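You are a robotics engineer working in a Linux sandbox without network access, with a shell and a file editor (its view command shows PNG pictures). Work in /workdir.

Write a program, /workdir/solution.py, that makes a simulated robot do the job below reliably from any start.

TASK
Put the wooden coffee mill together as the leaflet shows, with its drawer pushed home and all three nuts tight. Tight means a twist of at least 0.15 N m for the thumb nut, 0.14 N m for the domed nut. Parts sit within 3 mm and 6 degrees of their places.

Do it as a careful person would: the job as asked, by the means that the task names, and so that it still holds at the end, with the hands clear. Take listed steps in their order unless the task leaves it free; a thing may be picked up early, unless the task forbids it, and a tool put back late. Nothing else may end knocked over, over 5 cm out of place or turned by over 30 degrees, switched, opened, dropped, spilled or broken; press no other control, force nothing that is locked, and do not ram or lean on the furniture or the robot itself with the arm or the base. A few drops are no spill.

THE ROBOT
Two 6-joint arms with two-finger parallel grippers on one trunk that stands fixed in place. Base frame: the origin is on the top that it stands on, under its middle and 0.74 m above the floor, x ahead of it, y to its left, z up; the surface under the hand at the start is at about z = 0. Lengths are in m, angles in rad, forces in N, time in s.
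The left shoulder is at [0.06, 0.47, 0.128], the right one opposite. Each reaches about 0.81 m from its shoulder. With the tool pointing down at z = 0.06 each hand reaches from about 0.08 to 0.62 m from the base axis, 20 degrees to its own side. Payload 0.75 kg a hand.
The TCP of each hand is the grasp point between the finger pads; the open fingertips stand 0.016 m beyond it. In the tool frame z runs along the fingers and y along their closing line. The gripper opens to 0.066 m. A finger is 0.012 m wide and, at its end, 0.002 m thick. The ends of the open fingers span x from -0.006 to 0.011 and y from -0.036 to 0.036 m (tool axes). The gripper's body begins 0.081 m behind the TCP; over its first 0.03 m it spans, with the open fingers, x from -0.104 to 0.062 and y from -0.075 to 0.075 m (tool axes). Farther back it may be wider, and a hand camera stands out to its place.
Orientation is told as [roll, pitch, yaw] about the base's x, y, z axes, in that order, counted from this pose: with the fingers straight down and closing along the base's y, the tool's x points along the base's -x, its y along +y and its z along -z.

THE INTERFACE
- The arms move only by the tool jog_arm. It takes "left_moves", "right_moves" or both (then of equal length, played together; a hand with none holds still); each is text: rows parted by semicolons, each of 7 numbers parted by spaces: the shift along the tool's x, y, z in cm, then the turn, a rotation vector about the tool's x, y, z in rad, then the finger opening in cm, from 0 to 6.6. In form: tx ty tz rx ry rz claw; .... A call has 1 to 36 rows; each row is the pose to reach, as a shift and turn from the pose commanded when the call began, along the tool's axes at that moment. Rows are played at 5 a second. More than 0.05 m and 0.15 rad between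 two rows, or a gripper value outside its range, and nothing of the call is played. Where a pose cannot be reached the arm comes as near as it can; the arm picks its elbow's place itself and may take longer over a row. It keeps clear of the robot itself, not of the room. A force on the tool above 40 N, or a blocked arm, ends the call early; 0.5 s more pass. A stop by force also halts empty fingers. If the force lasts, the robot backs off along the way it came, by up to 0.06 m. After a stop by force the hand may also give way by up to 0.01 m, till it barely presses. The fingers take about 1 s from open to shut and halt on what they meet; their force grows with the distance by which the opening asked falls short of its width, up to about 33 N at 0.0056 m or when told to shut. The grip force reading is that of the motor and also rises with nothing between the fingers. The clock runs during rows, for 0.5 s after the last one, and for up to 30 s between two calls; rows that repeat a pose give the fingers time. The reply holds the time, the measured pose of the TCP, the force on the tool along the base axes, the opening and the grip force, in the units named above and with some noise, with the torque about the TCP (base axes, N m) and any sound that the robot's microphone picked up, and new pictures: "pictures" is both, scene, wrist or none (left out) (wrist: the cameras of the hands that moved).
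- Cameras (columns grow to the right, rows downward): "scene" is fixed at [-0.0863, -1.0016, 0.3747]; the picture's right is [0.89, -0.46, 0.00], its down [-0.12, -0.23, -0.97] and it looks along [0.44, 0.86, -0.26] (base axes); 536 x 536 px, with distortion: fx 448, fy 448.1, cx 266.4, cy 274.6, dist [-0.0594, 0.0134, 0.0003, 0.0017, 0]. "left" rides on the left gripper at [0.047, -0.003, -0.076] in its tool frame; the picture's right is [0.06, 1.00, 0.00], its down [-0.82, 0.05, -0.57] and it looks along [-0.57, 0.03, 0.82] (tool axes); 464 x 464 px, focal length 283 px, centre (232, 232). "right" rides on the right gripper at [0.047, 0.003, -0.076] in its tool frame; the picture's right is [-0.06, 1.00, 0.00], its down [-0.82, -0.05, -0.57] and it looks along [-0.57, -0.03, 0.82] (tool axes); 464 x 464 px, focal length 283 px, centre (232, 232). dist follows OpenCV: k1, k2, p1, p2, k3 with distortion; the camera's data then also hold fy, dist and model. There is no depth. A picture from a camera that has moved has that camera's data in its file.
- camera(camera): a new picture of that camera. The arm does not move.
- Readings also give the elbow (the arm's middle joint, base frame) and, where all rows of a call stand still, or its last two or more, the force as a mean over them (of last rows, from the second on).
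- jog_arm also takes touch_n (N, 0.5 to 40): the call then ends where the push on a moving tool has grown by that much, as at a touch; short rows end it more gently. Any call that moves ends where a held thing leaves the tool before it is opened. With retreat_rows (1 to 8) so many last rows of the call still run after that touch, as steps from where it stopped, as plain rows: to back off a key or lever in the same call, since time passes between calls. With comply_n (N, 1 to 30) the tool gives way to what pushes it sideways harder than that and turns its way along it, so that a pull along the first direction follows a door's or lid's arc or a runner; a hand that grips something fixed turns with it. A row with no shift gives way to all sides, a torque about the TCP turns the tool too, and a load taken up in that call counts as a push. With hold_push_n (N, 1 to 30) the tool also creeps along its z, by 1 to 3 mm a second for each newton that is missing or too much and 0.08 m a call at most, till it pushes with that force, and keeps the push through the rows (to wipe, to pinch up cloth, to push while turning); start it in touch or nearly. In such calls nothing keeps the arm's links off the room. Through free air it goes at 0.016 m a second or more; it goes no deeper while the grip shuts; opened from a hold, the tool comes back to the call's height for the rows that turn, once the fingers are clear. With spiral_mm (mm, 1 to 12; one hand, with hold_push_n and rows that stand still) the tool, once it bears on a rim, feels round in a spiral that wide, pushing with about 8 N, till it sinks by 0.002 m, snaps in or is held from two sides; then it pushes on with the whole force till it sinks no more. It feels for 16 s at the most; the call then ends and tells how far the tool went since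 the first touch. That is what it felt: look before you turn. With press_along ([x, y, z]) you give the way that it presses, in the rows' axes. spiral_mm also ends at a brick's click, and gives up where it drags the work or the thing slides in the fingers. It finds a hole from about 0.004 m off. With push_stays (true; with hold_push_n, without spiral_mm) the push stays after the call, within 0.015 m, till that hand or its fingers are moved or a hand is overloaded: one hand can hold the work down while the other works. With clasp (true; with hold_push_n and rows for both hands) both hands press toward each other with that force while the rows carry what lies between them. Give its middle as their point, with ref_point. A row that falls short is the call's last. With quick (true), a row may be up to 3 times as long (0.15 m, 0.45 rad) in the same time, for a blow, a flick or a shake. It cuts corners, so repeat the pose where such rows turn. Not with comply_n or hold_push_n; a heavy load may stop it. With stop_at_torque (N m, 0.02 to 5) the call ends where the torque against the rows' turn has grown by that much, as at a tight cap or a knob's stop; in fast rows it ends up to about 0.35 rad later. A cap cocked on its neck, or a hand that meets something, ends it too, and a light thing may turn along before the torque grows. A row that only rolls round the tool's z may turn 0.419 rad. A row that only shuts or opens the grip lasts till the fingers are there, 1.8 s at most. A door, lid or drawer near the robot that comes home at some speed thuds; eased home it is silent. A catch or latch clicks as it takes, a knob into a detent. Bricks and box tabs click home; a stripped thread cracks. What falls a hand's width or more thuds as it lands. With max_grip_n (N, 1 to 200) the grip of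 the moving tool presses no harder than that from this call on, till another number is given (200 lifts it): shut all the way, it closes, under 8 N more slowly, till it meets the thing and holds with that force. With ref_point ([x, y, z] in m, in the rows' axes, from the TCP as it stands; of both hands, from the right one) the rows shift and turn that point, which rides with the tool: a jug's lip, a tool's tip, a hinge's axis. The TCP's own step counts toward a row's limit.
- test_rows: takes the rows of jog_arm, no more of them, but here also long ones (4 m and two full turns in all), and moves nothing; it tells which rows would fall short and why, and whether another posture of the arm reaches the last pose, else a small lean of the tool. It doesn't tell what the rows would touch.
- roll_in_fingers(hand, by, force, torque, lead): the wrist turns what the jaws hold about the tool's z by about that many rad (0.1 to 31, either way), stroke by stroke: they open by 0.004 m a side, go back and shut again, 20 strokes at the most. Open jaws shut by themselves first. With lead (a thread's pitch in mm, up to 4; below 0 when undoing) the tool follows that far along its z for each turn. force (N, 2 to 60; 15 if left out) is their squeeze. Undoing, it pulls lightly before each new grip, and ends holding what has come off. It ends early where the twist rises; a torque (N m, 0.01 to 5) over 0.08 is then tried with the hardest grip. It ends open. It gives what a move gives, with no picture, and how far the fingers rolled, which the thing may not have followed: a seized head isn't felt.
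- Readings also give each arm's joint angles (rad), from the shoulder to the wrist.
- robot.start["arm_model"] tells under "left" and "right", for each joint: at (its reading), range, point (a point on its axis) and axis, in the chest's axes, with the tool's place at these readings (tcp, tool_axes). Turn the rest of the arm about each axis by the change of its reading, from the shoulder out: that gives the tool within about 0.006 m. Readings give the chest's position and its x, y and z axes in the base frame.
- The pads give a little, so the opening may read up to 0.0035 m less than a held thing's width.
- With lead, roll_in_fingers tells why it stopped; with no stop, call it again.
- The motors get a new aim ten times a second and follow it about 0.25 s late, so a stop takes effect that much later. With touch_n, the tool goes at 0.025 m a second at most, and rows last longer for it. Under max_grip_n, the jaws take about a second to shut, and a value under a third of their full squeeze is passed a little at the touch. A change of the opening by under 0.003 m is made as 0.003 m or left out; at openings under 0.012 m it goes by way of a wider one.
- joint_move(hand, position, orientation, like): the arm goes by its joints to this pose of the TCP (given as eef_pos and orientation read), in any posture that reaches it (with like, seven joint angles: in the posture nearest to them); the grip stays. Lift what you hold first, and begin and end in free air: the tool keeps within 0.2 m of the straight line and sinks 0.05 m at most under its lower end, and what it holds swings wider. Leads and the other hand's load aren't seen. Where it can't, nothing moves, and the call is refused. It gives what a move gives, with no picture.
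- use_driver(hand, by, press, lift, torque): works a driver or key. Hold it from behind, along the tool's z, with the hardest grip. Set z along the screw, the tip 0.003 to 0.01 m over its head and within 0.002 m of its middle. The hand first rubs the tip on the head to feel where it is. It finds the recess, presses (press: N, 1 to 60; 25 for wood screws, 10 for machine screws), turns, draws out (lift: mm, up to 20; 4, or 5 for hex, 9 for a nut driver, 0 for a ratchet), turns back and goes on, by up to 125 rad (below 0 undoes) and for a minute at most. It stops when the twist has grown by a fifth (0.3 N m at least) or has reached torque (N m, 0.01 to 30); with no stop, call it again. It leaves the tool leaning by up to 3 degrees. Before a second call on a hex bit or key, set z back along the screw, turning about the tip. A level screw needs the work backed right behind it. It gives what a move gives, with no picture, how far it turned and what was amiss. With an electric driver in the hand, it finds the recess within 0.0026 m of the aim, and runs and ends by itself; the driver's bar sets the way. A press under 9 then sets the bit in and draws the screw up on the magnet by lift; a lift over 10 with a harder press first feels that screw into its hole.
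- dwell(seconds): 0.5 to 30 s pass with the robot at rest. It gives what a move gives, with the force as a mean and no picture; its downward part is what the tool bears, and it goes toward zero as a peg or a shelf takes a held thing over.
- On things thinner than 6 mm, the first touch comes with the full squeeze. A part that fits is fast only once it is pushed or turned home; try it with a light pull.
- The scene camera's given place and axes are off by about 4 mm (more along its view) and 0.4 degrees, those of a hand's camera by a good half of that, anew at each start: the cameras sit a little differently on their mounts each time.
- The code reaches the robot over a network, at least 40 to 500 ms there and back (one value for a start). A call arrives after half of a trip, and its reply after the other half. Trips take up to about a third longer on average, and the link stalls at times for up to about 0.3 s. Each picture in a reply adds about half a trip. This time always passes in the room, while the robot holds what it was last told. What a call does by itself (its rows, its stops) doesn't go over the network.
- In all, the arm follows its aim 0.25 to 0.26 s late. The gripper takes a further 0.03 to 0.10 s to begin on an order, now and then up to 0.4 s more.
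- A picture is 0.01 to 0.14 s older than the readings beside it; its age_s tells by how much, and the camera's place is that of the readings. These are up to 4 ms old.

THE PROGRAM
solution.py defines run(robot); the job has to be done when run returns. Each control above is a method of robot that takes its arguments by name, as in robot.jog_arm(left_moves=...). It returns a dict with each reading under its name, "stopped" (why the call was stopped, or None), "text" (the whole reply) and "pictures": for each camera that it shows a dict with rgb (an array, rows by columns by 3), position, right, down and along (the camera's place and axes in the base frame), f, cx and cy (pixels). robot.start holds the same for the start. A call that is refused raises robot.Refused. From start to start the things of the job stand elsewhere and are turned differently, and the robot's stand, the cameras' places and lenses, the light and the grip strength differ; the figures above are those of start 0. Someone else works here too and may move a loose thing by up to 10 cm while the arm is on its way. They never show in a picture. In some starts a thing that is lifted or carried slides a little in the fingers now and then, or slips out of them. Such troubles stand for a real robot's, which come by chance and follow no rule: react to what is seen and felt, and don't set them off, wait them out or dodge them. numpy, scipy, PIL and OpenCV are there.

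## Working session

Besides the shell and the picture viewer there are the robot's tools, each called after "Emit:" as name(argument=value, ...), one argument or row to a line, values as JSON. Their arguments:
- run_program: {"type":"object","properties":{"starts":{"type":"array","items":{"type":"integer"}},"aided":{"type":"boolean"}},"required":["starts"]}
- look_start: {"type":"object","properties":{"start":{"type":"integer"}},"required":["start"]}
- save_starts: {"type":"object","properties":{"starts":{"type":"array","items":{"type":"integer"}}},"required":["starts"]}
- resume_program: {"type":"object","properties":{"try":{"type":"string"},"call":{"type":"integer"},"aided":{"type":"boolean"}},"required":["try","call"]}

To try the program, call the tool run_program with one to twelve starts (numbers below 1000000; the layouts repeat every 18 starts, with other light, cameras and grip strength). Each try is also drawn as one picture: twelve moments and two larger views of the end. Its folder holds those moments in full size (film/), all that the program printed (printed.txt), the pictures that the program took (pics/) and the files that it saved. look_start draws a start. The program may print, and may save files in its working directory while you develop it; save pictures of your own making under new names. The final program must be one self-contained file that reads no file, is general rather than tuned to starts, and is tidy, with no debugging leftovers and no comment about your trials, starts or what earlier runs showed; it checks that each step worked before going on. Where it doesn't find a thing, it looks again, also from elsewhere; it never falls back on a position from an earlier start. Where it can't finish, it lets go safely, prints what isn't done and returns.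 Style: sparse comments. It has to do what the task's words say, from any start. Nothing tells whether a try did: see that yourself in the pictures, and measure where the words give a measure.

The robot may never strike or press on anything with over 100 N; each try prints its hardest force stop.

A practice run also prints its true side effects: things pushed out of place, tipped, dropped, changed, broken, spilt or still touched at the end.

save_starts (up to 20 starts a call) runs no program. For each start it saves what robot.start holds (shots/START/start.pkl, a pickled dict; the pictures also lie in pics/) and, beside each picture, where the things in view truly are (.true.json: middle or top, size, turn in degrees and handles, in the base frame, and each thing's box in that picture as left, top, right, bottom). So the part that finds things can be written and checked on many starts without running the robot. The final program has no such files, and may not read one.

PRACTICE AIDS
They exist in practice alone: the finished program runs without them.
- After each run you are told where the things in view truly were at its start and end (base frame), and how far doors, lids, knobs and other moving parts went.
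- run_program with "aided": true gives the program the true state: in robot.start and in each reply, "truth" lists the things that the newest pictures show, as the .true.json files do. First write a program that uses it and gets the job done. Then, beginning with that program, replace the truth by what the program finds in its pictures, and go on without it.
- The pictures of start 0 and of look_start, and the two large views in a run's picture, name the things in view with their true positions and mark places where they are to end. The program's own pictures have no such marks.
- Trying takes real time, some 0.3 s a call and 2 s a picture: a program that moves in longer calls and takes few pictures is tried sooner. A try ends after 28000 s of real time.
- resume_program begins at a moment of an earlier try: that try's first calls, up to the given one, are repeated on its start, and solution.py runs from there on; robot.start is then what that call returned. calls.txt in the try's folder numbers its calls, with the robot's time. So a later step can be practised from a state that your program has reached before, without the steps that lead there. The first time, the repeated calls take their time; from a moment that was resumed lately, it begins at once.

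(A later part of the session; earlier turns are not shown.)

```bash
cd /workdir/dev; cat parts.py kin.py
```

```text
# Shapes are in mm, with the origin at the middle of the underside. The mill's drawer side is -y.
def prism(half_x, half_y, z0, z1, x=0.0, y=0.0, corner=0.0):
    return np.array([x, y, (z0 + z1) / 2, half_x, half_y, (z1 - z0) / 2, corner]) / 1000


def drum(r, z0, z1, x=0.0, y=0.0):
    return prism(r, r, z0, z1, x, y, r)


def distance(points, solid):
    d = np.abs(points - solid[:3]) - solid[3:6]
    flat = d[:, :2] + solid[6]
    flat = np.linalg.norm(np.maximum(flat, 0), axis=1) + np.minimum(flat.max(1), 0) - solid[6]
    d = np.c_[flat, d[:, 2]]
    return np.linalg.norm(np.maximum(d, 0), axis=1) + np.minimum(d.max(1), 0)


def cloud(solids, step=0.008):
    """Points on the skins of solids."""
    points = []
    for s in solids:
        grid = np.stack(np.meshgrid(*[np.linspace(-h, h, int(2 * h / step) + 2) for h in s[3:6]]), -1).reshape(-1, 3)
        grid = grid[(np.abs(grid) > s[3:6] - 1e-6).any(1)]
        if s[6]:
            grid[:, :2] *= np.minimum(1, s[6] / np.maximum(np.linalg.norm(grid[:, :2], axis=1, keepdims=True), 1e-9))
        points.append(grid + s[:3])
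    return np.vstack(points)


def pinch(x, y, z, yaw, lean=0.0):
    """Tool pose with the pads at x, y and the lowest corner of the fingertips at height z (mm)."""
    T = tool_pose((0, 0, 0), yaw, lean)
    pad, tips = apply(T, (2.5, 0, 11)), apply(T, [(9.7, 0, 15.7), (-1, 0, 15.7)])
    return shift(*np.array([x - pad[0], y - pad[1], z - tips[:, 2].min()]) / 1000) @ T


OPEN = 0.066
BOARD = 0.010
YAWS = np.radians(np.arange(0, 360, 15))
LEANS = np.radians([0, 10, 20, 30])
CAMERA_TILT = 0.607
HAND = cloud([prism(32.5, 75, -100, -67, -2.5), prism(16, 14, -100, -66, 46), prism(35, 23, -150, -95, -70),
              drum(32, -230, -100)], 0.011)


def hand_points(width):
    s = np.r_[0, 4, 8:64:7]
    finger = [np.c_[x, v, 15.7 - s] for x, v in ((-1 - 0.364 * s, 0.1 * s), (-1 - 0.364 * s, 2 + 0.2 * s),
                                                 (9.7 - 0.4 * s, 0.1 * s), (9.7 + 0.2 * s, 2 + 0.44 * s))]
    finger = np.vstack([np.vstack(finger) / 1000, cloud([prism(28, 16, -67, -50, 4, 20)], 0.011)]) + (0, width / 2, 0)
    return np.vstack([HAND, finger, finger * (1, -1, 1)])


def finger_areas(width):
    """Convex sets of points, in the tool frame, that hold the fingers."""
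    blade = [(9.7, -0.3, 15), (-0.9, -0.2, 15.2), (-25, 6.3, -51), (9.7, 2.5, 15), (23, 30, -48), (0, 30, -60)]
    root = [(31.7, 4.5, -50), (32.5, 25, -50), (32, 60, -52), (20, 6, -66), (20, 60, -66)]
    return [(np.array(p) + (0, width * 500, 0)) * (1, side, 1) / 1000 for p in (blade, root) for side in (1, -1)]


def finger_edges(width):
    lines = [[(9.69, -0.06, 15.67), (-1.04, -0.13, 15.54), (-23.1, 6.09, -45)], [(8.45, 1.23, 17), (16.89, 19.8, -25)],
             [(-14.34, 6.52, -48), (2.51, 1.79, -1.81), (5.39, 3.31, -17)]]
    return total(wire((np.array(line) + (0, width * 500, 0)) * (1, side, 1) / 1000, False)
                 for line in lines for side in (1, -1))


def total(shapes):
    shapes = list(shapes)
    return sum(shapes[1:], shapes[0])


def square(half, z):
    return oblong(-half, half, -half, half, z)


class Part:
    """A piece of the mill. T is its pose, once seen, and seat its place in the frame of the box.

    mark is the detail that tells it from its look-alikes, period the turn that leaves it looking the same
    (0 if round), entries the heights over the seat where it first meets the mill.
    """
    name, shape, mark, solids = '', None, None, []
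    hand, width, rest, period = 'right', 0.0, BOARD, 0.0
    seat, entries, thread, keyed = np.eye(4), (), 0.0, False

    def __init__(self):
        self.T, self.mounted = None, False
        self.points = cloud(self.solids)

    def turns(self, step):
        return np.arange(0, (self.period or step) - 1e-6, step)

    def seats(self):
        return [self.seat @ spin(a) for a in (np.arange(0, 6.28, self.period) if self.period else YAWS)]

    def overlaps(self, T, other, U):
        points = apply(inv(U) @ T, self.points)
        return min(distance(points, solid).min() for solid in other.solids) < -0.002


class Box(Part):
    name, rest, period = 'box', 0.0, 2 * np.pi
    shape = (slab(-66, 66, -67, 67, 0, 10, 2.7) + block(-54.8, 54.8, -54.8, 54.8, 10, 85)
             + block(-62.9, 62.9, -62.9, 62.9, 85, 95) + wire(circle(20.7, 95))
             + total(lathe([(6.9, 95), (6.9, 134), (2.9, 134), (2.9, 152), (2, 153)], x, n=24) for x in (-50, 50))
             + wire(np.array([(-37.1, -55, 10), (-37.1, -55, 48.2), (37.1, -55, 48.2), (37.1, -55, 10)]) / 1000, False))
    solids = [prism(66, 67, 0, 10), prism(55, 55, 10, 85), prism(63, 63, 85, 95),
              drum(7, 95, 134, -50), drum(7, 95, 134, 50), drum(3, 134, 153, -50), drum(3, 134, 153, 50)]

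    def grasps(self):
        return [(pinch(0, y, 86.5, yaw), 0) for y in (-41.5, 41.5) for yaw in (0, np.pi)]


class Drawer(Part):
    name, hand, width, period = 'drawer', 'left', 0.0033, 2 * np.pi
    mark = block(-43, 43, -43, -37.4, 0, 42.2) + lathe([(4.9, 0), (4.9, 11), (8.8, 11), (8.8, 21)], n=20).at(
        pose(rotation((np.pi / 2, 0, 0)), (0, -0.043, 0.022)))
    shape = mark + loft([oblong(-36, 36, -37, 63, 0), oblong(-36, 36, -37, 63, 35.8), oblong(-32.75, 32.75, -33.7, 60, 35.8),
                         oblong(-32.75, 32.75, -33.7, 60, 2.5)])
    solids = [prism(36, 50, 0, 36, y=13), prism(43, 3, 0, 42, y=-40), prism(9, 10, 13, 31, y=-53)]
    seat = shift(0, -0.018, 0.010)

    def grasps(self):
        return [(pinch(34.4 * side, y, 20, np.pi / 2, lean), 0.01 * y + lean)
                for side in (1, -1) for y in (-20, -10) for lean in (0.2, 0.35)]


class Ring(Part):
    name, hand, width = 'burr ring', 'left', 0.040
    shape = lathe([(20, 0), (20, 20), (27.1, 20), (27.1, 24), (20, 24), (20, 34), (16.5, 34), (15, 0)], closed=True)
    solids = [drum(20, 0, 34), drum(27, 20, 24)]
    seat, entries = shift(z=0.075), (0.020,)

    def grasps(self):
        return [(pinch(0, 0, 25.5, yaw, lean), lean) for yaw in YAWS for lean in LEANS]


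class Shaft(Part):
    name, hand, width, rest, period = 'burr shaft', 'left', 0.0112, 0.012, np.pi / 2
    mark = block(-3.2, 3.2, -3.2, 3.2, 95.4, 114.2)
    shape = (lathe([(4, 0), (4, 13), (13.2, 13), (13.9, 26), (5.75, 48.7), (5.75, 95.4)], n=24) + mark
             + lathe([(2.55, 114.2), (2.55, 125.5), (1.9, 126.2)], n=16))
    solids = [drum(4, 0, 13), drum(14, 13, 40), drum(5.6, 40, 126)]
    seat, entries = shift(z=0.054), (0.055, 0.043)

    def grasps(self):
        return [(pinch(0, 0, 68, yaw, lean), abs(lean - 0.2)) for yaw in YAWS for lean in LEANS]


class Hopper(Part):
    name, hand, width = 'hopper', 'left', 0.002
    shape = (lathe([(26.8, 0), (26.8, 11), (37.1, 23.6), (38.6, 32.8), (36.9, 32.8), (35, 24), (21, 8.5), (21, 0)], closed=True)
             + wire(circle(35, 24)) + wire(circle(37.2, 23.6)))
    solids = [drum(27, 0, 15), drum(38.6, 15, 29)]
    seat, entries = shift(z=0.099), (0.081, 0.010)

    def grasps(self):
        return [(spin(yaw) @ pose(rotation((-0.19 * side, 0, 0)), (0, 0.0362 * side, 0.025)) @ pinch(0, 0, 0, 0, lean), lean)
                for yaw in YAWS for lean in LEANS for side in (1, -1)]


class Bridge(Part):
    name, width, rest, period = 'bridge', 0.022, 0.022, np.pi
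    shape = (block(-61.3, 61.3, -11, 11, 0, 7) + wire(circle(6.3, 7))
             + total(wire(circle(3.65, 7, x, n=18)) for x in (-50, 50)))
    solids = [prism(61, 11, 0, 7)]
    seat, entries = shift(z=0.134), (0.046,)

    def grasps(self):
        return [(pinch(0, 0, -1.5, yaw, lean), lean) for yaw in (0, np.pi) for lean in LEANS[:2]]


class ThumbNut(Part):
    name, width = 'thumb nut', 0.022
    mark = wire(circle(3.25, 12, n=18))
    shape = lathe([(10.3, 0), (11, 0.8), (11, 11), (10, 12)]) + mark
    solids = [drum(11, 0, 12)]
    entries, thread = (0.012,), 0.006

    def __init__(self, x):
        super().__init__()
        self.seat = shift(x, 0, 0.141)

    def grasps(self):
        return [(tool_pose((0, 0, 0.0187), yaw), 0) for yaw in YAWS]


class Collar(Part):
    name, width, period = 'collar', 0.035, np.pi / 2
    angles = np.radians(20.5 + np.add.outer(np.arange(12) * 30, (-9.5, -5.5, 5.5, 9.5))).ravel()
    teeth = np.tile((16.65, 18.4, 18.4, 16.65), 12)[:, None] * np.c_[np.cos(angles), np.sin(angles), np.zeros(48)] / 1000
    mark = wire(square(3.85, 9))
    shape = loft([teeth, teeth + (0, 0, 0.009)]) + mark
    solids = [drum(18, 0, 9)]
    seat, entries, keyed = shift(z=0.1494), (0.0306,), True

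    def grasps(self):
        return [(pinch(0, 0, 2.5, yaw), 0) for yaw in YAWS]


class Crank(Part):
    name, width, rest, period = 'crank', 0.022, 0.020, 2 * np.pi
    mark = lathe([(6, 5), (6, 10.8), (13, 20.4), (13, 34.6), (10.3, 39.8)], 85, n=24)
    shape = lathe([(11, 0), (11, 11)]) + wire(square(3.8, 11)) + block(9.5, 92, -6, 6, 0, 5) + mark
    solids = [drum(11, 0, 11), prism(42, 6, 0, 5, 50), drum(13, 5, 40, 85)]
    seat, entries, keyed = shift(z=0.1584), (0.0216,), True

    def grasps(self):
        return [(pinch(0, 0, 2.5, yaw, lean), lean) for yaw in (0, np.pi) for lean in LEANS[:2]]


class DomedNut(Part):
    name, width = 'domed nut', 0.022
    mark = lathe([(9.2, 11), (8.6, 13.6), (6.9, 16.3), (4, 18.3), (1, 19)])
    shape = lathe([(11, 0), (11, 10), (10, 11)]) + mark
    solids = [drum(11, 0, 19)]
    seat, entries, thread = shift(z=0.1694), (0.0106,), 0.0045
    grasps = ThumbNut.grasps


class Chain:
    """Kinematics of one arm in the base frame, with the errors found by calibration."""
    USED = [0, 1, 3, 4, 5, 6]
    # One-sigma errors: joint offsets, give under gravity, shift and turn of the foot, and of the camera mount.
    SIGMA = np.r_[0.03, 0.02, 0.03, 0.06, 0.06, 0.06, 0, 0.002, 0.004, 0.02, 0.02, 0,
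                  0.008, 0.008, 0.005, 0.006, 0.006, 0, [0.002] * 3, [0.004] * 3]

    def __init__(self, model, chest):
        self.q0 = np.array(model['at'])[self.USED]
        self.lo, self.hi = np.array(model['range'])[self.USED].T
        self.points = np.array(model['point'])[self.USED] + chest
        axes = np.array(model['axis'])[self.USED]
        self.axes = axes / np.linalg.norm(axes, axis=1, keepdims=True)
        self.tool = pose(Rot.from_matrix(np.array(model['tool_axes']).T).as_matrix(), np.array(model['tcp']) + chest)
        self.shoulder = self.points[1]
        self.errors = np.zeros(len(self.SIGMA))

    def links(self, q):
        T, axes, points = np.eye(4), [], []
        for axis, point, angle in zip(self.axes, self.points, q - self.q0):
            axes.append(T[:3, :3] @ axis)
            points.append(apply(T, point))
            R = rotation(axis * angle)
            T = T @ pose(R, point - R @ point)
        return T @ self.tool, np.array(axes), np.array(points)

    def read(self, q):
        return self.links(q)[0]

    def gravity(self, q):
        T, axes, p = self.links(q)
        centres = np.array([0.3 * p[1] + 0.7 * p[2], *(p[2:5] + p[3:]) / 2, apply(T, (-0.01, 0, -0.1))])
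        weights = np.outer([0.8, 0.35, 0.4, 0.12, 0.6], (0, 0, -9.81))
        return np.array([0] + [np.cross(centres[j - 1:] - p[j], weights[j - 1:]).sum(0) @ axes[j] for j in range(1, 6)])

    def true(self, q):
        e = self.errors
        T = self.read(q + e[:6] + e[6:12] * self.gravity(q))
        R = rotation(e[15:18])
        return pose(R, e[12:15] + self.shoulder - R @ self.shoulder) @ T

    def jacobian(self, q, point):
        _, axes, points = self.links(q)
        return np.hstack([np.cross(axes, point - points), axes]).T

    def solve(self, goal, q, forward=None, margin=0.0):
        """Joint readings that put the tool at goal, and whether there are any."""
        forward = forward or self.true
        for _ in range(40):
            e = difference(goal, forward(q))
            if np.abs(e).max() < 1e-5:
                break
            J = self.jacobian(q, self.read(q)[:3, 3])
            dq = np.linalg.solve(J.T @ J + 1e-5 * np.eye(6), J.T @ e)
            q = np.clip(q + dq * min(1, 0.4 / np.abs(dq).max()), self.lo + margin, self.hi - margin)
        return q, np.abs(e).max() < 2e-4
```

```bash
cd /workdir/dev; cat arm.py dbg.py m5.py
```

```text
FRICTION = np.array([0.003, 0.007, 0.006, 0.003, 0.0045, 0.003])
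LOAD_FRICTION = np.array([0, 0.0017, 0, 0, 0, 0])
SAG = np.array([0, 0.0032, 0.0021, 0, 0, 0])
RUN_UP = np.array([0.012, 0.012, 0.012, 0.02, 0.015, 0.02])
EASE = (1, 0.78, 0.58, 0.41, 0.27, 0.16, 0.07, 0)
STRETCH = 0.597


class Trouble(Exception):
    """A step went wrong and may be tried again."""


class Dropped(Trouble):
    """The part in the hand has left it."""


class Arm:
    """One hand: moves in true coordinates, makes up for joint friction and takes pictures."""

    def __init__(self, robot, name):
        self.robot, self.name = robot, name
        self.side = 1 if name == 'left' else -1
        self.chain = Chain(robot.start['arm_model'][name], np.array(robot.start['chest position']))
        camera = robot.start['pictures'][name]
        axes = Rot.from_matrix(np.array([camera['right'], camera['down'], camera['along']]).T).as_matrix()
        self.given_mount = inv(read_pose(robot.start, name)) @ pose(axes, camera['position'])
        self.opening = OPEN
        self.note(robot.start)
        self.forget()
        self.load, self.grasped = None, None

    @property
    def mount(self):
        return moved(self.given_mount, self.chain.errors[18:])

    @property
    def T(self):
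        return self.chain.true(self.q)

    def note(self, reply):
        self.reply = reply
        joints = np.array(reply[self.name + '_joint angles'])[Chain.USED]
        self.q = self.chain.solve(read_pose(reply, self.name), joints, self.chain.read)[0]
        self.width = reply[self.name + '_grip_width']

    def lag(self, q, heading):
        """How far the command has to lie beyond q for joints that arrive with this heading."""
        load = self.chain.gravity(q)
        return heading * (FRICTION + LOAD_FRICTION * np.abs(load)) - SAG * load

    def play(self, aims, **options):
        """Send joint aims as rows; tells whether all were played."""
        origin = inv(self.chain.read(self.aim))
        steps = [origin @ self.chain.read(aim) for aim in aims]
        rows = [' '.join('%.4f' % v for v in np.r_[D[:3, 3] * 100, rotvec(D[:3, :3]), self.opening * 100]) for D in steps]
        return self.jog(rows, aims[-1], **options)

    def jog(self, rows, aim, **options):
        self.note(self.robot.jog_arm(**{self.name + '_moves': '; '.join(rows)}, **options))
        self.aim = aim
        if not self.reply['stopped'] and 'out of reach' not in self.reply['text']:
            return True
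        self.forget()
        if self.load and 'left the tool' in self.reply['text']:
            raise Dropped('the %s slipped out of the fingers' % self.load[0].name)
        return False

    def forget(self):
        self.heading, self.goal = np.zeros(6), self.q
        self.aim = self.q + self.lag(self.q, self.heading)

    def reach(self, goal, near=None):
        """Joint angles that put the tool at goal with the elbow still bent, or None."""
        wrist = apply(goal, (0, 0, -0.2)) - self.chain.shoulder
        if norm(wrist) > STRETCH + 0.03:
            return None
        if near is None:
            bearing = np.arctan2(wrist[1], wrist[0])
            near = np.array([bearing, 0.2, 1.4, 0, 1.55, wrap(bearing - yaw_of(goal @ pose(DOWN)))])
        q, ok = self.chain.solve(goal, near, margin=0.06)
        return q if ok and norm(self.chain.links(q)[2][4] - self.chain.shoulder) < STRETCH else None

    def line(self, goal, step=0.03, start=None):
        """Joint angles along the straight line to goal."""
        q = self.q if start is None else start
        T = self.chain.true(q)
        d = difference(goal, T)
        n = int(np.ceil(max(norm(d[:3]) / step, norm(d[3:]) / min(0.11, 8 * step), 1e-6)))
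        path = [q]
        for k in range(1, n + 1):
            q, ok = self.chain.solve(moved(T, d * k / n), q, margin=0.03)
            if not ok:
                raise Trouble('the %s hand cannot reach there' % self.name)
            path.append(q)
        return path

    def sweep(self, a, b, step=0.03):
        """Joint angles evenly between a and b, near enough for one row each."""
        poses = [self.chain.read(q) for q in np.linspace(a, b, 7)]
        d = np.array([difference(A, B) for A, B in zip(poses, poses[1:])])
        rows = 6 * max(np.linalg.norm(d[:, :3], axis=1).max() / step, np.linalg.norm(d[:, 3:], axis=1).max() / 0.11)
        return list(np.linspace(a, b, int(rows) + 2))

    def follow(self, path, learn=1.0, hold=1, **options):
        """Go along joint angles. In free air, learn takes up that share of what is missed at the end."""
        aims, travel = [], np.zeros(6)
        for a, b in zip(path, path[1:]):
            self.heading = np.clip(self.heading + (b - a) / 0.001, -1, 1)
            travel = np.where((b - a) * travel >= 0, travel, 0) + b - a
            aims.append(b + self.lag(b, self.heading))
        aims = self.sweep(self.aim, aims[0], 0.045)[1:-1] + aims + aims[-1:] * hold
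        while aims:
            count = 36 if len(aims) <= 36 else 30
            if not self.play(aims[:count], **options):
                raise Trouble('the %s hand was stopped: %s' % (self.name, self.reply['stopped'] or 'out of reach'))
            aims = aims[count:]
        self.goal = path[-1]
        self.aim = self.aim + learn * (np.abs(travel) > 0.004) * (self.q - self.goal)

    def move(self, goal, step=0.03, **options):
        self.follow(self.line(goal, step), **options)

    def go_on(self, goal, step=0.001, learn=0.0, **options):
        """Slowly on to goal from where the last move was meant to end."""
        self.follow(self.line(goal, step, self.goal), learn, **options)

    def settle(self, goal, tolerance=0.0004, height=0.002, tries=4, back=(0, 0, 0.008)):
        """Come in on goal slowly and with every joint running, as a joint at rest sticks."""
        q = self.line(goal)[-1]
        run_up = self.line(shift(*back) @ goal, start=q)[-1] - q
        J = self.chain.jacobian(q, goal[:3, 3])[:3]
        for j in np.nonzero(np.abs(run_up) < RUN_UP)[0]:
            sign = np.sign(run_up[j]) if abs(run_up[j]) > 0.004 else -1 if J[:2, j] @ (J @ run_up)[:2] > 0 else 1
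            run_up[j] = sign * RUN_UP[j]
        for _ in range(tries):
            self.follow(self.sweep(self.q, q + run_up, 0.015) + [q + run_up * s for s in EASE], learn=0.7)
            miss = difference(self.T, goal)
            if norm(miss[:2]) < tolerance and abs(miss[2]) < height:
                break
        return miss

    def relax(self, share=0.5):
        """Take back the push of a command that lies beyond what the tool touches."""
        self.goal = self.q
        self.play([self.q + self.lag(self.q, share * self.heading)] * 2)

    @property
    def twist(self):
        return self.reply[self.name + '_torque'][2]

    def roll(self, angle, step=0.4, **options):
        """Turn the last joint alone; tells whether it went all the way."""
        for part in np.diff(np.linspace(0, angle, int(abs(angle) / step / 34) + 2)):
            shares = np.linspace(0, 1, int(abs(part) / step) + 2)[1:]
            rows = ['0 0 0 0 0 %.4f %.4f' % (s * part, self.opening * 100) for s in [*shares, 1]]
            if not self.jog(rows, self.aim + np.eye(6)[5] * part, **options):
                return False
        return True

    def grip(self, opening):
        self.opening = opening
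        if not self.play([self.aim] * 2):
            self.play([self.aim] * 2)

    def look(self):
        reply = self.robot.camera(camera=self.name)
        if self.name + '_eef_pos' in reply:
            self.note(reply)
        view = View(reply['pictures'][self.name], self.T @ self.mount)
        view.q, view.width, view.tool = self.q, self.width, self.T
        view.cover(finger_areas(self.width), inv(self.mount))
        return view

    def aimed(self, target, yaw, tilt, distance):
        """The tool pose from which the camera looks at target, tilt away from straight down."""
        T = tool_pose((0, 0, 0), yaw, tilt - CAMERA_TILT)
        camera = T @ self.mount
        return shift(*(np.array(target) - distance * camera[:3, 2] - camera[:3, 3])) @ T

    def bearing(self, p):
        return np.arctan2(*(np.array(p[:2]) - self.chain.shoulder[:2])[::-1])


class Calibration:
    """Finds both arms' errors from sightings of things that stand upright at a known height."""

    def __init__(self, arms):
        self.arms, self.sightings, self.marks, self.fingers = arms, [], [], {}
        self.covariance = np.eye(len(Chain.SIGMA) * len(arms))

    def new_mark(self, T):
        self.marks.append(T)
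        return len(self.marks) - 1

    def camera_jacobian(self, arm, q, point):
        """How the errors, in sigmas, move what the camera sees at point."""
        J = arm.chain.jacobian(q, point)
        tool = arm.chain.true(q)
        blocks = [J, J * arm.chain.gravity(q)]
        for R, pivot in ((np.eye(3), arm.chain.shoulder), (tool[:3, :3], (tool @ arm.mount)[:3, 3])):
            blocks.append(np.block([[R, np.cross(R.T, point - pivot).T], [np.zeros((3, 3)), R]]))
        return np.hstack(blocks) * Chain.SIGMA

    def doubt(self, arm, q, point):
        n, k = len(Chain.SIGMA), self.arms.index(arm)
        J = self.camera_jacobian(arm, q, point)
        return J @ self.covariance[k * n:k * n + n, k * n:k * n + n] @ J.T

    def add(self, arm, view, found, mark):
        floor = np.diag(np.r_[[0.0003] * 3, [0.002] * 3] ** 2)
        weight = np.linalg.cholesky(np.linalg.inv(4 * found.covariance + floor)).T
        self.sightings.append((arm, view.q, inv(view.T) @ found.T, weight, mark))

    def solve(self):
        n = len(Chain.SIGMA)
        first = n * len(self.arms)
        size = first + 3 * len(self.marks)
        scale = np.maximum(Chain.SIGMA, 1e-9)
        for _ in range(4):
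            H = np.diag(np.r_[np.ones(first), np.ones(size - first) * 1e-2])
            g = np.r_[np.concatenate([arm.chain.errors / scale for arm in self.arms]), np.zeros(size - first)]
            for k, arm in enumerate(self.arms):
                if arm.name in self.fingers:
                    offset, weight = self.fingers[arm.name]
                    J, part = weight * Chain.SIGMA[18:], slice(k * n + 18, k * n + n)
                    H[part, part] += J.T @ J
                    g[part] += J.T @ weight @ (arm.chain.errors[18:] - offset)
            self.misfit = []
            for arm, q, seen, weight, mark in self.sightings:
                T, k = arm.chain.true(q) @ arm.mount @ seen, self.arms.index(arm)
                r = weight @ difference(T, self.marks[mark])
                J = np.zeros((6, size))
                J[:, k * n:k * n + n] = weight @ self.camera_jacobian(arm, q, T[:3, 3])
                J[:, first + 3 * mark:first + 3 * mark + 3] = -weight[:, [0, 1, 5]]
                self.misfit.append(norm(r))
                trust = 1 if _ < 2 else 1 / (1 + (norm(r) / 5) ** 2)
                H += trust * J.T @ J
                g += trust * J.T @ r
            step = -np.linalg.solve(H, g)
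            for k, arm in enumerate(self.arms):
                arm.chain.errors = arm.chain.errors + step[k * n:k * n + n] * Chain.SIGMA
            for m, (x, y, turn) in enumerate(step[first:].reshape(-1, 3)):
                self.marks[m] = moved(self.marks[m], np.array([x, y, 0, 0, 0, turn]))
        self.covariance = np.linalg.inv(H)[:first, :first]


import pickle, time, base64, zlib, traceback
from PIL import Image
np.set_printoptions(precision=4,suppress=True,linewidth=200)
import builtins
def print(*a,**k):
    with open('out.txt','a') as f: builtins.print(*a,**k,file=f)
LOG=[]; VIEWS=[]; TAG=['']; SHOWN=[]; SPY=[]
def note(*a,show=None):
    if show:
        v,items=show; SHOWN.append((v.i,[(next((c.__name__ for c in Part.__subclasses__() if c.shape is s),None),T) for s,T in items],v.T,a[0]))
        a=a+('<%d v%d>'%(len(SHOWN)-1,v.i),)
    print('[%d]'%SPY[0].n,*a)
class Spy:
    def __init__(s, robot, n=0): s._r=robot; s.start=robot.start; s.Refused=robot.Refused; s.n=n; s.last=robot.start; SPY.append(s)
    def __getattr__(s,k):
        f=getattr(s._r,k)
        def g(**kw):
            a=f(**kw); s.n+=1
            if 'truth' in a: s.last=a
            extra=[l for l in a['text'].split('\n') if not l.startswith(('left_','right_','time_s','chest','truth'))and 'allow a turn' not in l and 'stops so far' not in l]
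            if (extra and k!='camera') or a['stopped']: print('  [%d] %s NOTE'%(s.n,k), '|'.join(extra or [a['stopped']]).replace('; the commanded pose is now the measured one',''))
            LOG.append((k,kw,{x:y for x,y in a.items() if x!='pictures'}))
            return a
        return g
def truth(reply):
    T={}
    for t in reply.get('truth') or []: T[t['name'] if t['name'] not in T else t['name']+'2']=t
    return T
def tpose(t): return spin(np.radians(t['yaw']), (t['centre'][0],t['centre'][1],t['foot_top_z'][0]))
NAMES={'drawer':'grounds drawer','burr ring':'burr ring','burr shaft':'burr shaft','hopper':'brass hopper','bridge':'shaft bridge','thumb nut':'thumb nut','collar':'notched collar','crank':'mill crank','domed nut':'domed nut','box':'mill box'}
def tell(*names):
    T=truth(SPY[0].last); b=T.get('mill box'); out=[]
    for n,t in T.items():
        if any(x in n for x in names):
            if n=='mill box' or not b: out.append('%s %s %d/%d'%(n,t['centre'][:2],t['yaw'],t['tilt']))
            else: out.append('%s %s %d/%d'%(n,(apply(inv(tpose(b)),t['centre'])*1000).round().astype(int),t['yaw']-b['yaw'],t['tilt']))
    if out: print('   TRUTH','; '.join(out))
_look=Arm.look
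def look(self,*a,**k):
    v=_look(self,*a,**k); v.i=len(VIEWS)
    VIEWS.append(dict(n=self.name,tag=TAG[0],call=self.robot.n,rgb=v.rgb,f=v.f,q=v.q,width=v.width,T=v.T,tool=v.tool,mount=self.mount,truth=self.robot.last.get('truth'),load=self.load and (type(self.load[0]).__name__,self.load[1])))
    return v
Arm.look=look
STATES={}
def plain(o): return {k:v for k,v in vars(o).items() if isinstance(v,(np.ndarray,float,int,bool,str,type(None),np.floating)) and k!='points'}
def snapshot(job,name):
    parts=[job.box]+job.steps
    s=dict(call=SPY[0].n,job=plain(job),unseen=dict(job.unseen),parts=[plain(p) for p in parts],cov=job.calibration.covariance,
           start={k:SPY[0].start[k] for k in ('arm_model','chest position')},
           arms={n:(plain(a),a.chain.errors,a.load and (parts.index(a.load[0]),a.load[1])) for n,a in job.arms.items()})
    STATES[name]=pickle.dumps(s); print('== STATE',name,'call',SPY[0].n,'t',SPY[0].last.get('time_s'))
def begin(robot):
    if 'RESUME' not in globals(): return Job(Spy(robot))
    s=pickle.loads(zlib.decompress(base64.b64decode(RESUME))); spy=Spy(robot,s['call'])
    spy.start=dict(robot.start,**s['start']); cam=dict(right=(1,0,0),down=(0,1,0),along=(0,0,1),position=(0,0,0)); spy.start['pictures']=dict(left=cam,right=cam)
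    job=Job(spy); parts=[job.box]+job.steps; vars(job).update(s['job']); job.unseen=s['unseen']; job.calibration.covariance=s['cov']
    for p,d in zip(parts,s['parts']): vars(p).update(d)
    for n,(d,e,l) in s['arms'].items():
        a=job.arms[n]; vars(a).update(d); a.chain.errors=e; a.load=l and (parts[l[0]],l[1])
    r=spy.dwell(seconds=0.5)
    for a in job.arms.values():
        q=a.q; a.note(r); a.aim=a.aim+a.q-q; a.goal=a.q
        if np.abs(a.q-q).max()>0.01: print('resumed off',a.name,a.q-q)
    return job
def dump(**more): pickle.dump(dict(start=SPY[0].start,log=LOG,views=VIEWS,shown=SHOWN,states=STATES,**more), open('log.pkl','wb'))
def run(robot):
    job=begin(robot)
    try: main(job,SPY[0])
    except Exception: print(traceback.format_exc())
    finally: dump(box=job.box.T)
def main(job,robot):
    if job.box.T is None: job.prepare(); snapshot(job,'cal')
    for k,part in enumerate(job.steps):
        if part.mounted: continue
        arm=job.arms[part.hand]; job.park(job.left if arm is job.right else job.right)
        if k==0:
            job.fit_drawer()
            if not job.workable(job.box.T): job.slide_box(next(B for B in job.box_poses((0,0.015,-0.015,0.028)) if job.workable(B)))
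        else: job.mount(arm,part)
        snapshot(job,'done%d'%k)
```

```bash
cd /workdir/dev; cat cell.py
```

```text
FIXED = [drum(48, 0, 45), drum(35, 45, 105), drum(22, 105, 160, -15), drum(22, 160, 220, -45), drum(22, 220, 300, -85),
         prism(150, 260, 0, 60, 625, -390), prism(150, 260, 60, 130, 650, -390), prism(150, 260, 130, 270, 685, -390)]
UNSEEN = {'left': prism(140, 160, 0, 138, 320, 270), 'right': prism(140, 160, 0, 60, 320, -330)}
FLOOR = 0.024
MARGIN = 0.015
FOUND = 0.42
MIDDLE = spin(-np.pi / 2, (0.245, -0.04, 0))
SIDES = {'left': (0.32, 0.24), 'right': (0.32, -0.33)}
BOX_VIEWS = ((0, 0.85, 0.3), (0.7, 0.65, 0.26), (1.4, 0.6, 0.24), (0, 0.45, 0.22), (-0.7, 0.65, 0.24),
             (-1.3, 0.6, 0.23), (-0.8, 1.1, 0.25), (0, 1.2, 0.27), (0.6, 1.1, 0.26), (0, 0.7, 0.2))
TABLE_VIEWS = ((0, 0.06, 0, 0.35), (0, -0.06, 0, 0.35), (0.04, 0, 0.8, 0.6), (-0.04, 0, 1.5, 0.5))


def upright(T, z):
    return spin(yaw_of(T), (T[0, 3], T[1, 3], z))


def best(fits):
    return max(fits, key=lambda f: f.score)


class Cell:
    """The two arms, what stands where, and clear ways between."""

    def __init__(self, robot):
        self.left, self.right = Arm(robot, 'left'), Arm(robot, 'right')
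        self.arms = {'left': self.left, 'right': self.right}
        self.calibration = Calibration([self.left, self.right])
        self.box, self.drawer, self.shaft, self.crank = Box(), Drawer(), Shaft(), Crank()
        self.steps = [self.drawer, Ring(), self.shaft, Hopper(), Bridge(), ThumbNut(0.05), ThumbNut(-0.05),
                      Collar(), self.crank, DomedNut()]
        self.unseen = dict(UNSEEN)

    def standing(self, skip=()):
        held = [arm.load[0] for arm in self.arms.values() if arm.load]
        return [p for p in [self.box] + self.steps if p.T is not None and p not in held and p not in skip]

    def room(self, points, skip=()):
        """Least distance from points to anything that stands about."""
        centre = (points.min(0) + points.max(0)) / 2
        radius = norm(points.max(0) - centre)
        least = 0.04
        things = [(np.eye(4), FIXED + list(self.unseen.values()))] + [(inv(p.T), p.solids) for p in self.standing(skip)]
        for T, solids in things:
            near = [s for s in solids if distance(apply(T, [centre]), s)[0] < radius + least]
            if near:
                local = apply(T, points)
                least = min(least, *(distance(local, s).min() for s in near))
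        return least

    def clear(self, arm, q):
        if q is None:
            return False
        points = hand_points(arm.opening if not arm.load else arm.width)
        if arm.load:
            points = np.vstack([points, apply(arm.load[1], arm.load[0].points)])
        points = apply(arm.chain.true(q), points)
        return min(self.room(points), points[:, 2].min() - FLOOR) > MARGIN

    def route(self, arm, goal, step=0.03):
        """Joint angles up, across and down to goal, no higher than needed."""
        def rise(way):
            T = shift(z=0.015) @ arm.chain.true(way[-1])
            inward = np.r_[(arm.chain.shoulder - T[:3, 3])[:2], 0]
            for back in (0, 0.015, 0.03, 0.05):
                q = arm.reach(shift(*inward * back) @ T, way[-1])
                if q is not None and T[2, 3] < 0.45:
                    return way.append(q)
            raise Trouble('the %s hand finds no clear way' % arm.name)

        end = arm.reach(goal, arm.q if norm(difference(goal, arm.T)[3:]) < 0.5 else None)
        end = arm.reach(goal) if end is None else end
        if end is None:
            raise Trouble('the %s hand cannot reach there' % arm.name)
        ways = [arm.q], [end]
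        for way in ways:
            while not self.clear(arm, way[-1]):
                rise(way)
        while True:
            across = arm.sweep(ways[0][-1], ways[1][-1], step)
            if all(self.clear(arm, q) for q in across[1:-1]):
                return ways[0][:-1] + across + ways[1][-2::-1]
            rise(min(ways, key=lambda way: arm.chain.true(way[-1])[2, 3]))

    def travel(self, arm, goal, **options):
        arm.follow(self.route(arm, goal), **options)

    def park(self, arm):
        goal = tool_pose((0.3, 0.3 * arm.side, 0.25), -0.5 * arm.side)
        if norm(difference(goal, arm.T)) > 0.03:
            self.travel(arm, goal)

    def look_from(self, arm, goal):
        self.travel(arm, goal, hold=2)
        return arm.look()

    def look_at(self, arm, target, yaw, tilt, away):
        """A picture of target from about that direction, or None if the arm cannot get there."""
        for more in (0, 0.15, 0.3, 0.45):
            goal = arm.aimed(target, yaw, tilt + more, away + 0.08 * more)
            if self.clear(arm, arm.reach(goal)):
                return self.look_from(arm, goal)
        return None


class Sight(Cell):
    """Finds the box and the parts in the hand cameras' pictures."""

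    def around(self, T, skip=()):
        """Shapes near T that may hide a part of it."""
        things = [(p.shape, p.T) for p in self.standing(skip) if norm(p.T[:2, 3] - T[:2, 3]) < 0.16]
        return things + [(arm.load[0].shape, arm.T @ arm.load[1]) for arm in self.arms.values()
                         if arm.load and arm.load[0] not in skip]

    def calibrate(self, arm):
        """Learn the arm's errors from views of the box and of its own fingers."""
        cal, B, count = self.calibration, MIDDLE if self.box.T is None else self.box.T, 0
        for turn, tilt, away in BOX_VIEWS:
            centre = B[:3, 3] + (0, 0, 0.1)
            view = self.look_at(arm, centre, arm.bearing(centre) - arm.side * turn, tilt, away)
            if view is None:
                continue
            doubt = cal.doubt(arm, view.q, B[:3, 3])
            if not cal.marks:
                places = search([view], Box.shape, B, 0.13, np.radians(np.arange(-75, 76, 7.5)), keep=5)
                spread = spread_of(doubt + np.diag([0.003, 0.003, 0, 0, 0, 0.06]) ** 2)
            else:
                radius = 3 * np.sqrt(doubt[0, 0] + doubt[1, 1]) + 0.005
                places = search([view], Box.shape, B, min(radius, 0.07), (-0.1, 0, 0.1) if radius > 0.03 else (0,), keep=3)
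                spread = spread_of(4 * doubt + np.diag([0.003, 0.003, 0.003, 0.02, 0.02, 0.03]) ** 2)
            found = best(fit([view], Box.shape, T, spread, reaches=(8, 6, 4, 2.5)) for _, T in places)
            found = fit([view], Box.shape, found.T, freedom(found.T, (10, 10, 10), (5, 5, 5)), reaches=(3, 2.5))
            if found.score < 0.5:
                note('cal missed', arm.name, turn, tilt, '%.2f' % found.score, show=(view, [(Box.shape, found.T)]))
                continue
            if not cal.marks:
                cal.new_mark(upright(found.T, 0))
            cal.add(arm, view, found, 0)
            cal.solve()
            B = self.box.T = cal.marks[0]
            count += 1
        if count < 3:
            raise Trouble('the %s camera does not find the box' % arm.name)
        self.sight_fingers(arm)
        self.box.T = cal.marks[0]
        note('cal', arm.name, count, 'views, misfit %.1f' % max(cal.misfit))

    def sight_fingers(self, arm):
        offsets, weights = [], []
        for yaw, lean in ((-0.5, -0.2), (-1.2, -0.3), (0.2, -0.4)):
            self.travel(arm, tool_pose((0.3, 0.3 * arm.side, 0.22), yaw * arm.side, lean))
            for opening in (0.025, OPEN):
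                arm.grip(opening)
                view = arm.look()
                view.T, view.covered = np.eye(4), np.zeros_like(view.covered)
                T = inv(arm.mount)
                spread = about(freedom(T, (1.5, 1.2, 1.8), (0.2, 0.2, 0.2)), T, np.zeros(3))
                starts = [T @ shift(x, y) for x in (0, -0.002, 0.002) for y in (0, -0.002, 0.002)]
                found = best(fit([view], finger_edges(arm.width), S, spread, reaches=(8, 6, 4, 2.5), prior=T) for S in starts)
                change = np.block([[-np.eye(3), -np.cross(found.T[:3, 3], np.eye(3)).T], [np.zeros((3, 3)), -np.eye(3)]])
                change = np.kron(np.eye(2), arm.mount[:3, :3]) @ change
                covariance = 4 * change @ found.covariance @ change.T + np.diag([0.0002] * 3 + [0.002] * 3) ** 2
                note('fingers', arm.name, '%.2f' % found.score, (difference(inv(found.T), arm.mount) * 1000).round(1))
                if found.score > 0.7:
                    offsets.append(difference(inv(found.T), arm.given_mount))
                    weights.append(np.linalg.inv(covariance))
            if len(offsets) > 1:
                break
        if offsets:
            weight = sum(weights)
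            offset = np.linalg.solve(weight, sum(w @ o for w, o in zip(weights, offsets)))
            self.calibration.fingers[arm.name] = offset, np.linalg.cholesky(weight).T
            self.calibration.solve()

    def match(self, view, part, T, slack=0.003, others=()):
        """The part fitted near T in one view; its score counts the mark too."""
        slack *= 1000
        found = fit([view], part.shape, T, freedom(T, (slack, slack, 1.2), (0.3, 0.3, 5 if part.period else 0)), others, (5, 3, 2.5))
        if part.mark and found.count:
            mark = fit([view], part.mark, found.T, freedom(T, (0.2, 0.2, 0), (0, 0, 0)), [(part.shape, found.T), *others], (2.5,))
            if mark.count > 5:
                found.score = 0.65 * found.score + 0.35 * mark.score
        return found

    def candidates(self, views, part, place, radius, heights):
        """Likely poses of a part that stands upright, as (score, pose) pairs."""
        turns = part.turns(np.radians(7.5 if part.period > 2 else 30))
        found = []
        for z in heights:
            for _, T in search(views, part.shape, shift(place[0], place[1], z), radius, turns, keep=6, detail=60):
                fits = [self.match(view, part, T) for view in views]
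                counts, scores = np.array([(f.count, f.score) for f in fits]).T
                shares = np.where(counts > 0.4 * counts.max(), counts / max(counts.max(), 1), 0)
                weights = shares * scores ** 4 + 1e-9
                T = upright(moved(T, weights @ [difference(f.T, T) for f in fits] / weights.sum()), z)
                if not any(part.overlaps(T, p, p.T) or p.overlaps(p.T, part, T) for p in self.standing([part])):
                    found.append(((shares @ scores + 0.15) / (shares.sum() + 0.5), T))
        return sorted(found, key=lambda f: -f[0])[:5]

    def survey(self, arm, parts, place, radius, heights=None):
        """Look over the table round place and share out what is seen among the parts."""
        arm.opening = OPEN
        views = [self.look_at(arm, (place[0] + x, place[1] + y * arm.side, BOARD), -turn * arm.side, tilt, 0.3)
                 for x, y, turn, tilt in TABLE_VIEWS]
        views = [view for view in views if view]
        for part in parts:
            part.T = None
        if not views:
            return
        choices = [(0.0, [])]
        for part in parts:
            found = self.candidates(views, part, place, radius, heights or [part.rest])
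            if not heights and (not found or found[0][0] < FOUND):
                found += self.candidates(views, part, place, radius, {BOARD, 0.0} - {part.rest})
            note('survey', part.name, *['%.2f' % s for s, _ in found])
            choices += [(total + score - FOUND, taken + [(part, T)]) for total, taken in choices for score, T in found
                        if score > FOUND and not any(part.overlaps(T, p, U) or p.overlaps(U, part, T)
                                                     or p is part or norm((T - U)[:2, 3]) < 0.015 for p, U in taken)]
            choices = sorted(choices, key=lambda c: -c[0])[:40]
        for part, T in choices[0][1]:
            part.T = T

    def sight_box(self, view, B=None):
        """The box as this view shows it; B is a pose seen a moment ago, to be corrected only a little."""
        others = self.around(self.box.T, [self.box])
        found = None
        if B is not None:
            found = fit([view], Box.shape, B, freedom(B, (0.5, 0.5, 0.4), (0.1, 0.1, 0.2)), others, (3, 2.5))
        if not found or found.score < 0.55:
            B = self.box.T
            found = fit([view], Box.shape, B, freedom(B, (4, 4, 1), (0.3, 0.3, 2)), others, (12, 6, 4, 2.5))
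        if found.score < 0.55:
            found = best([found, self.seek_box(view, 0.02, np.radians(np.arange(-9, 10, 3)))])
        note('box', '%.2f' % found.score, found.count, (difference(found.T, self.box.T) * 1000).round(1)[[0, 1, 2, 5]], show=(view, [(Box.shape, found.T)] + others))
        if found.score < 0.45 or found.count < 60:
            raise Trouble('the box is not where it was')
        self.move_box(found.T)
        return found.T

    def seek_box(self, view, radius, turns):
        B = self.box.T
        mounted = [(p.shape, inv(B) @ p.T) for p in self.steps if p.mounted]
        held = [(arm.load[0].shape, arm.T @ arm.load[1]) for arm in self.arms.values() if arm.load]
        mill = total([Box.shape] + [shape.at(T) for shape, T in mounted])
        return best(fit([view], Box.shape, T, freedom(T, (3, 3, 1), (0.3, 0.3, 3)), held + [(s, T @ X) for s, X in mounted], (6, 4, 2.5))
                    for _, T in search([view], mill, B, radius, turns))

    def find_box(self, arm):
        """Look for the box from farther off, wherever it may have got to."""
        centre = self.box.T[:3, 3] + (0, 0, 0.06 if arm.load else 0.1)
        for turn in (0, 0.7, -0.7):
            view = self.look_at(arm, centre, arm.bearing(centre) + turn, 0.8, 0.3)
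            if view:
                found = self.seek_box(view, 0.12, np.radians(np.arange(-45, 46, 7.5)))
                note('find box', '%.2f' % found.score, found.count, (difference(found.T, self.box.T) * 1000).round(1)[[0, 1, 2, 5]], show=(view, [(Box.shape, found.T)]))
                if found.score > 0.5:
                    return self.move_box(found.T)
        raise Trouble('the box is not to be seen')

    def move_box(self, T):
        T = upright(T, 0)
        for part in self.steps:
            if part.mounted:
                part.T = T @ inv(self.box.T) @ part.T
        self.box.T = T

    def sight_part(self, view, part):
        """Correct a loose part's pose from a close view; tells whether it is still there."""
        turns = {0: (0,), np.pi / 2: np.radians(np.arange(-45, 45, 10))}.get(part.period, (-0.1, 0, 0.1))
        others = self.around(part.T, [part])
        found = best(self.match(view, part, T, others=others) for _, T in search([view], part.shape, part.T, 0.012, turns, keep=6))
        note('refind', part.name, '%.2f' % found.score, (difference(found.T, part.T) * 1000).round(1)[[0, 1, 2, 5]], show=(view, [(part.shape, found.T)]))
        if found.score > FOUND:
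            part.T = found.T
        return found.score > FOUND

    def sight_load(self, arm, view):
        """Correct the pose of the part in the hand, which may have slid in the fingers."""
        part, pads = arm.load[0], apply(view.tool, (0.002, 0, 0.011))

        def near(T, shifts, turns):
            spread = about(freedom(view.tool, shifts, np.multiply(turns, (1, 1, part.period > 0))), T, pads)
            return fit([view], part.shape, T, spread, reaches=(8, 6, 4, 2.5))

        found = near(view.tool @ arm.grasped, (1.2, 0.7, 0.8), (1.2, 2, 3))
        slid = best(near(view.tool @ shift(x, 0, z) @ arm.grasped, (2.5, 0.7, 2.5), (2, 6, 4))
                    for x in (-0.004, 0, 0.004) for z in (0, 0.004, 0.008))
        note('load', '%.2f/%.2f' % (found.score, slid.score), found.count, (difference(inv(view.tool) @ found.T, arm.grasped) * 1000).round(1), (difference(inv(view.tool) @ slid.T, arm.grasped) * 1000).round(1) if slid.score > found.score + 0.03 else '', show=(view, [(part.shape, found.T)]))
        if slid.score > found.score + 0.08:
            found = slid
            arm.grasped = inv(view.tool) @ found.T
        arm.load = part, inv(view.tool) @ found.T
        return found.score
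```

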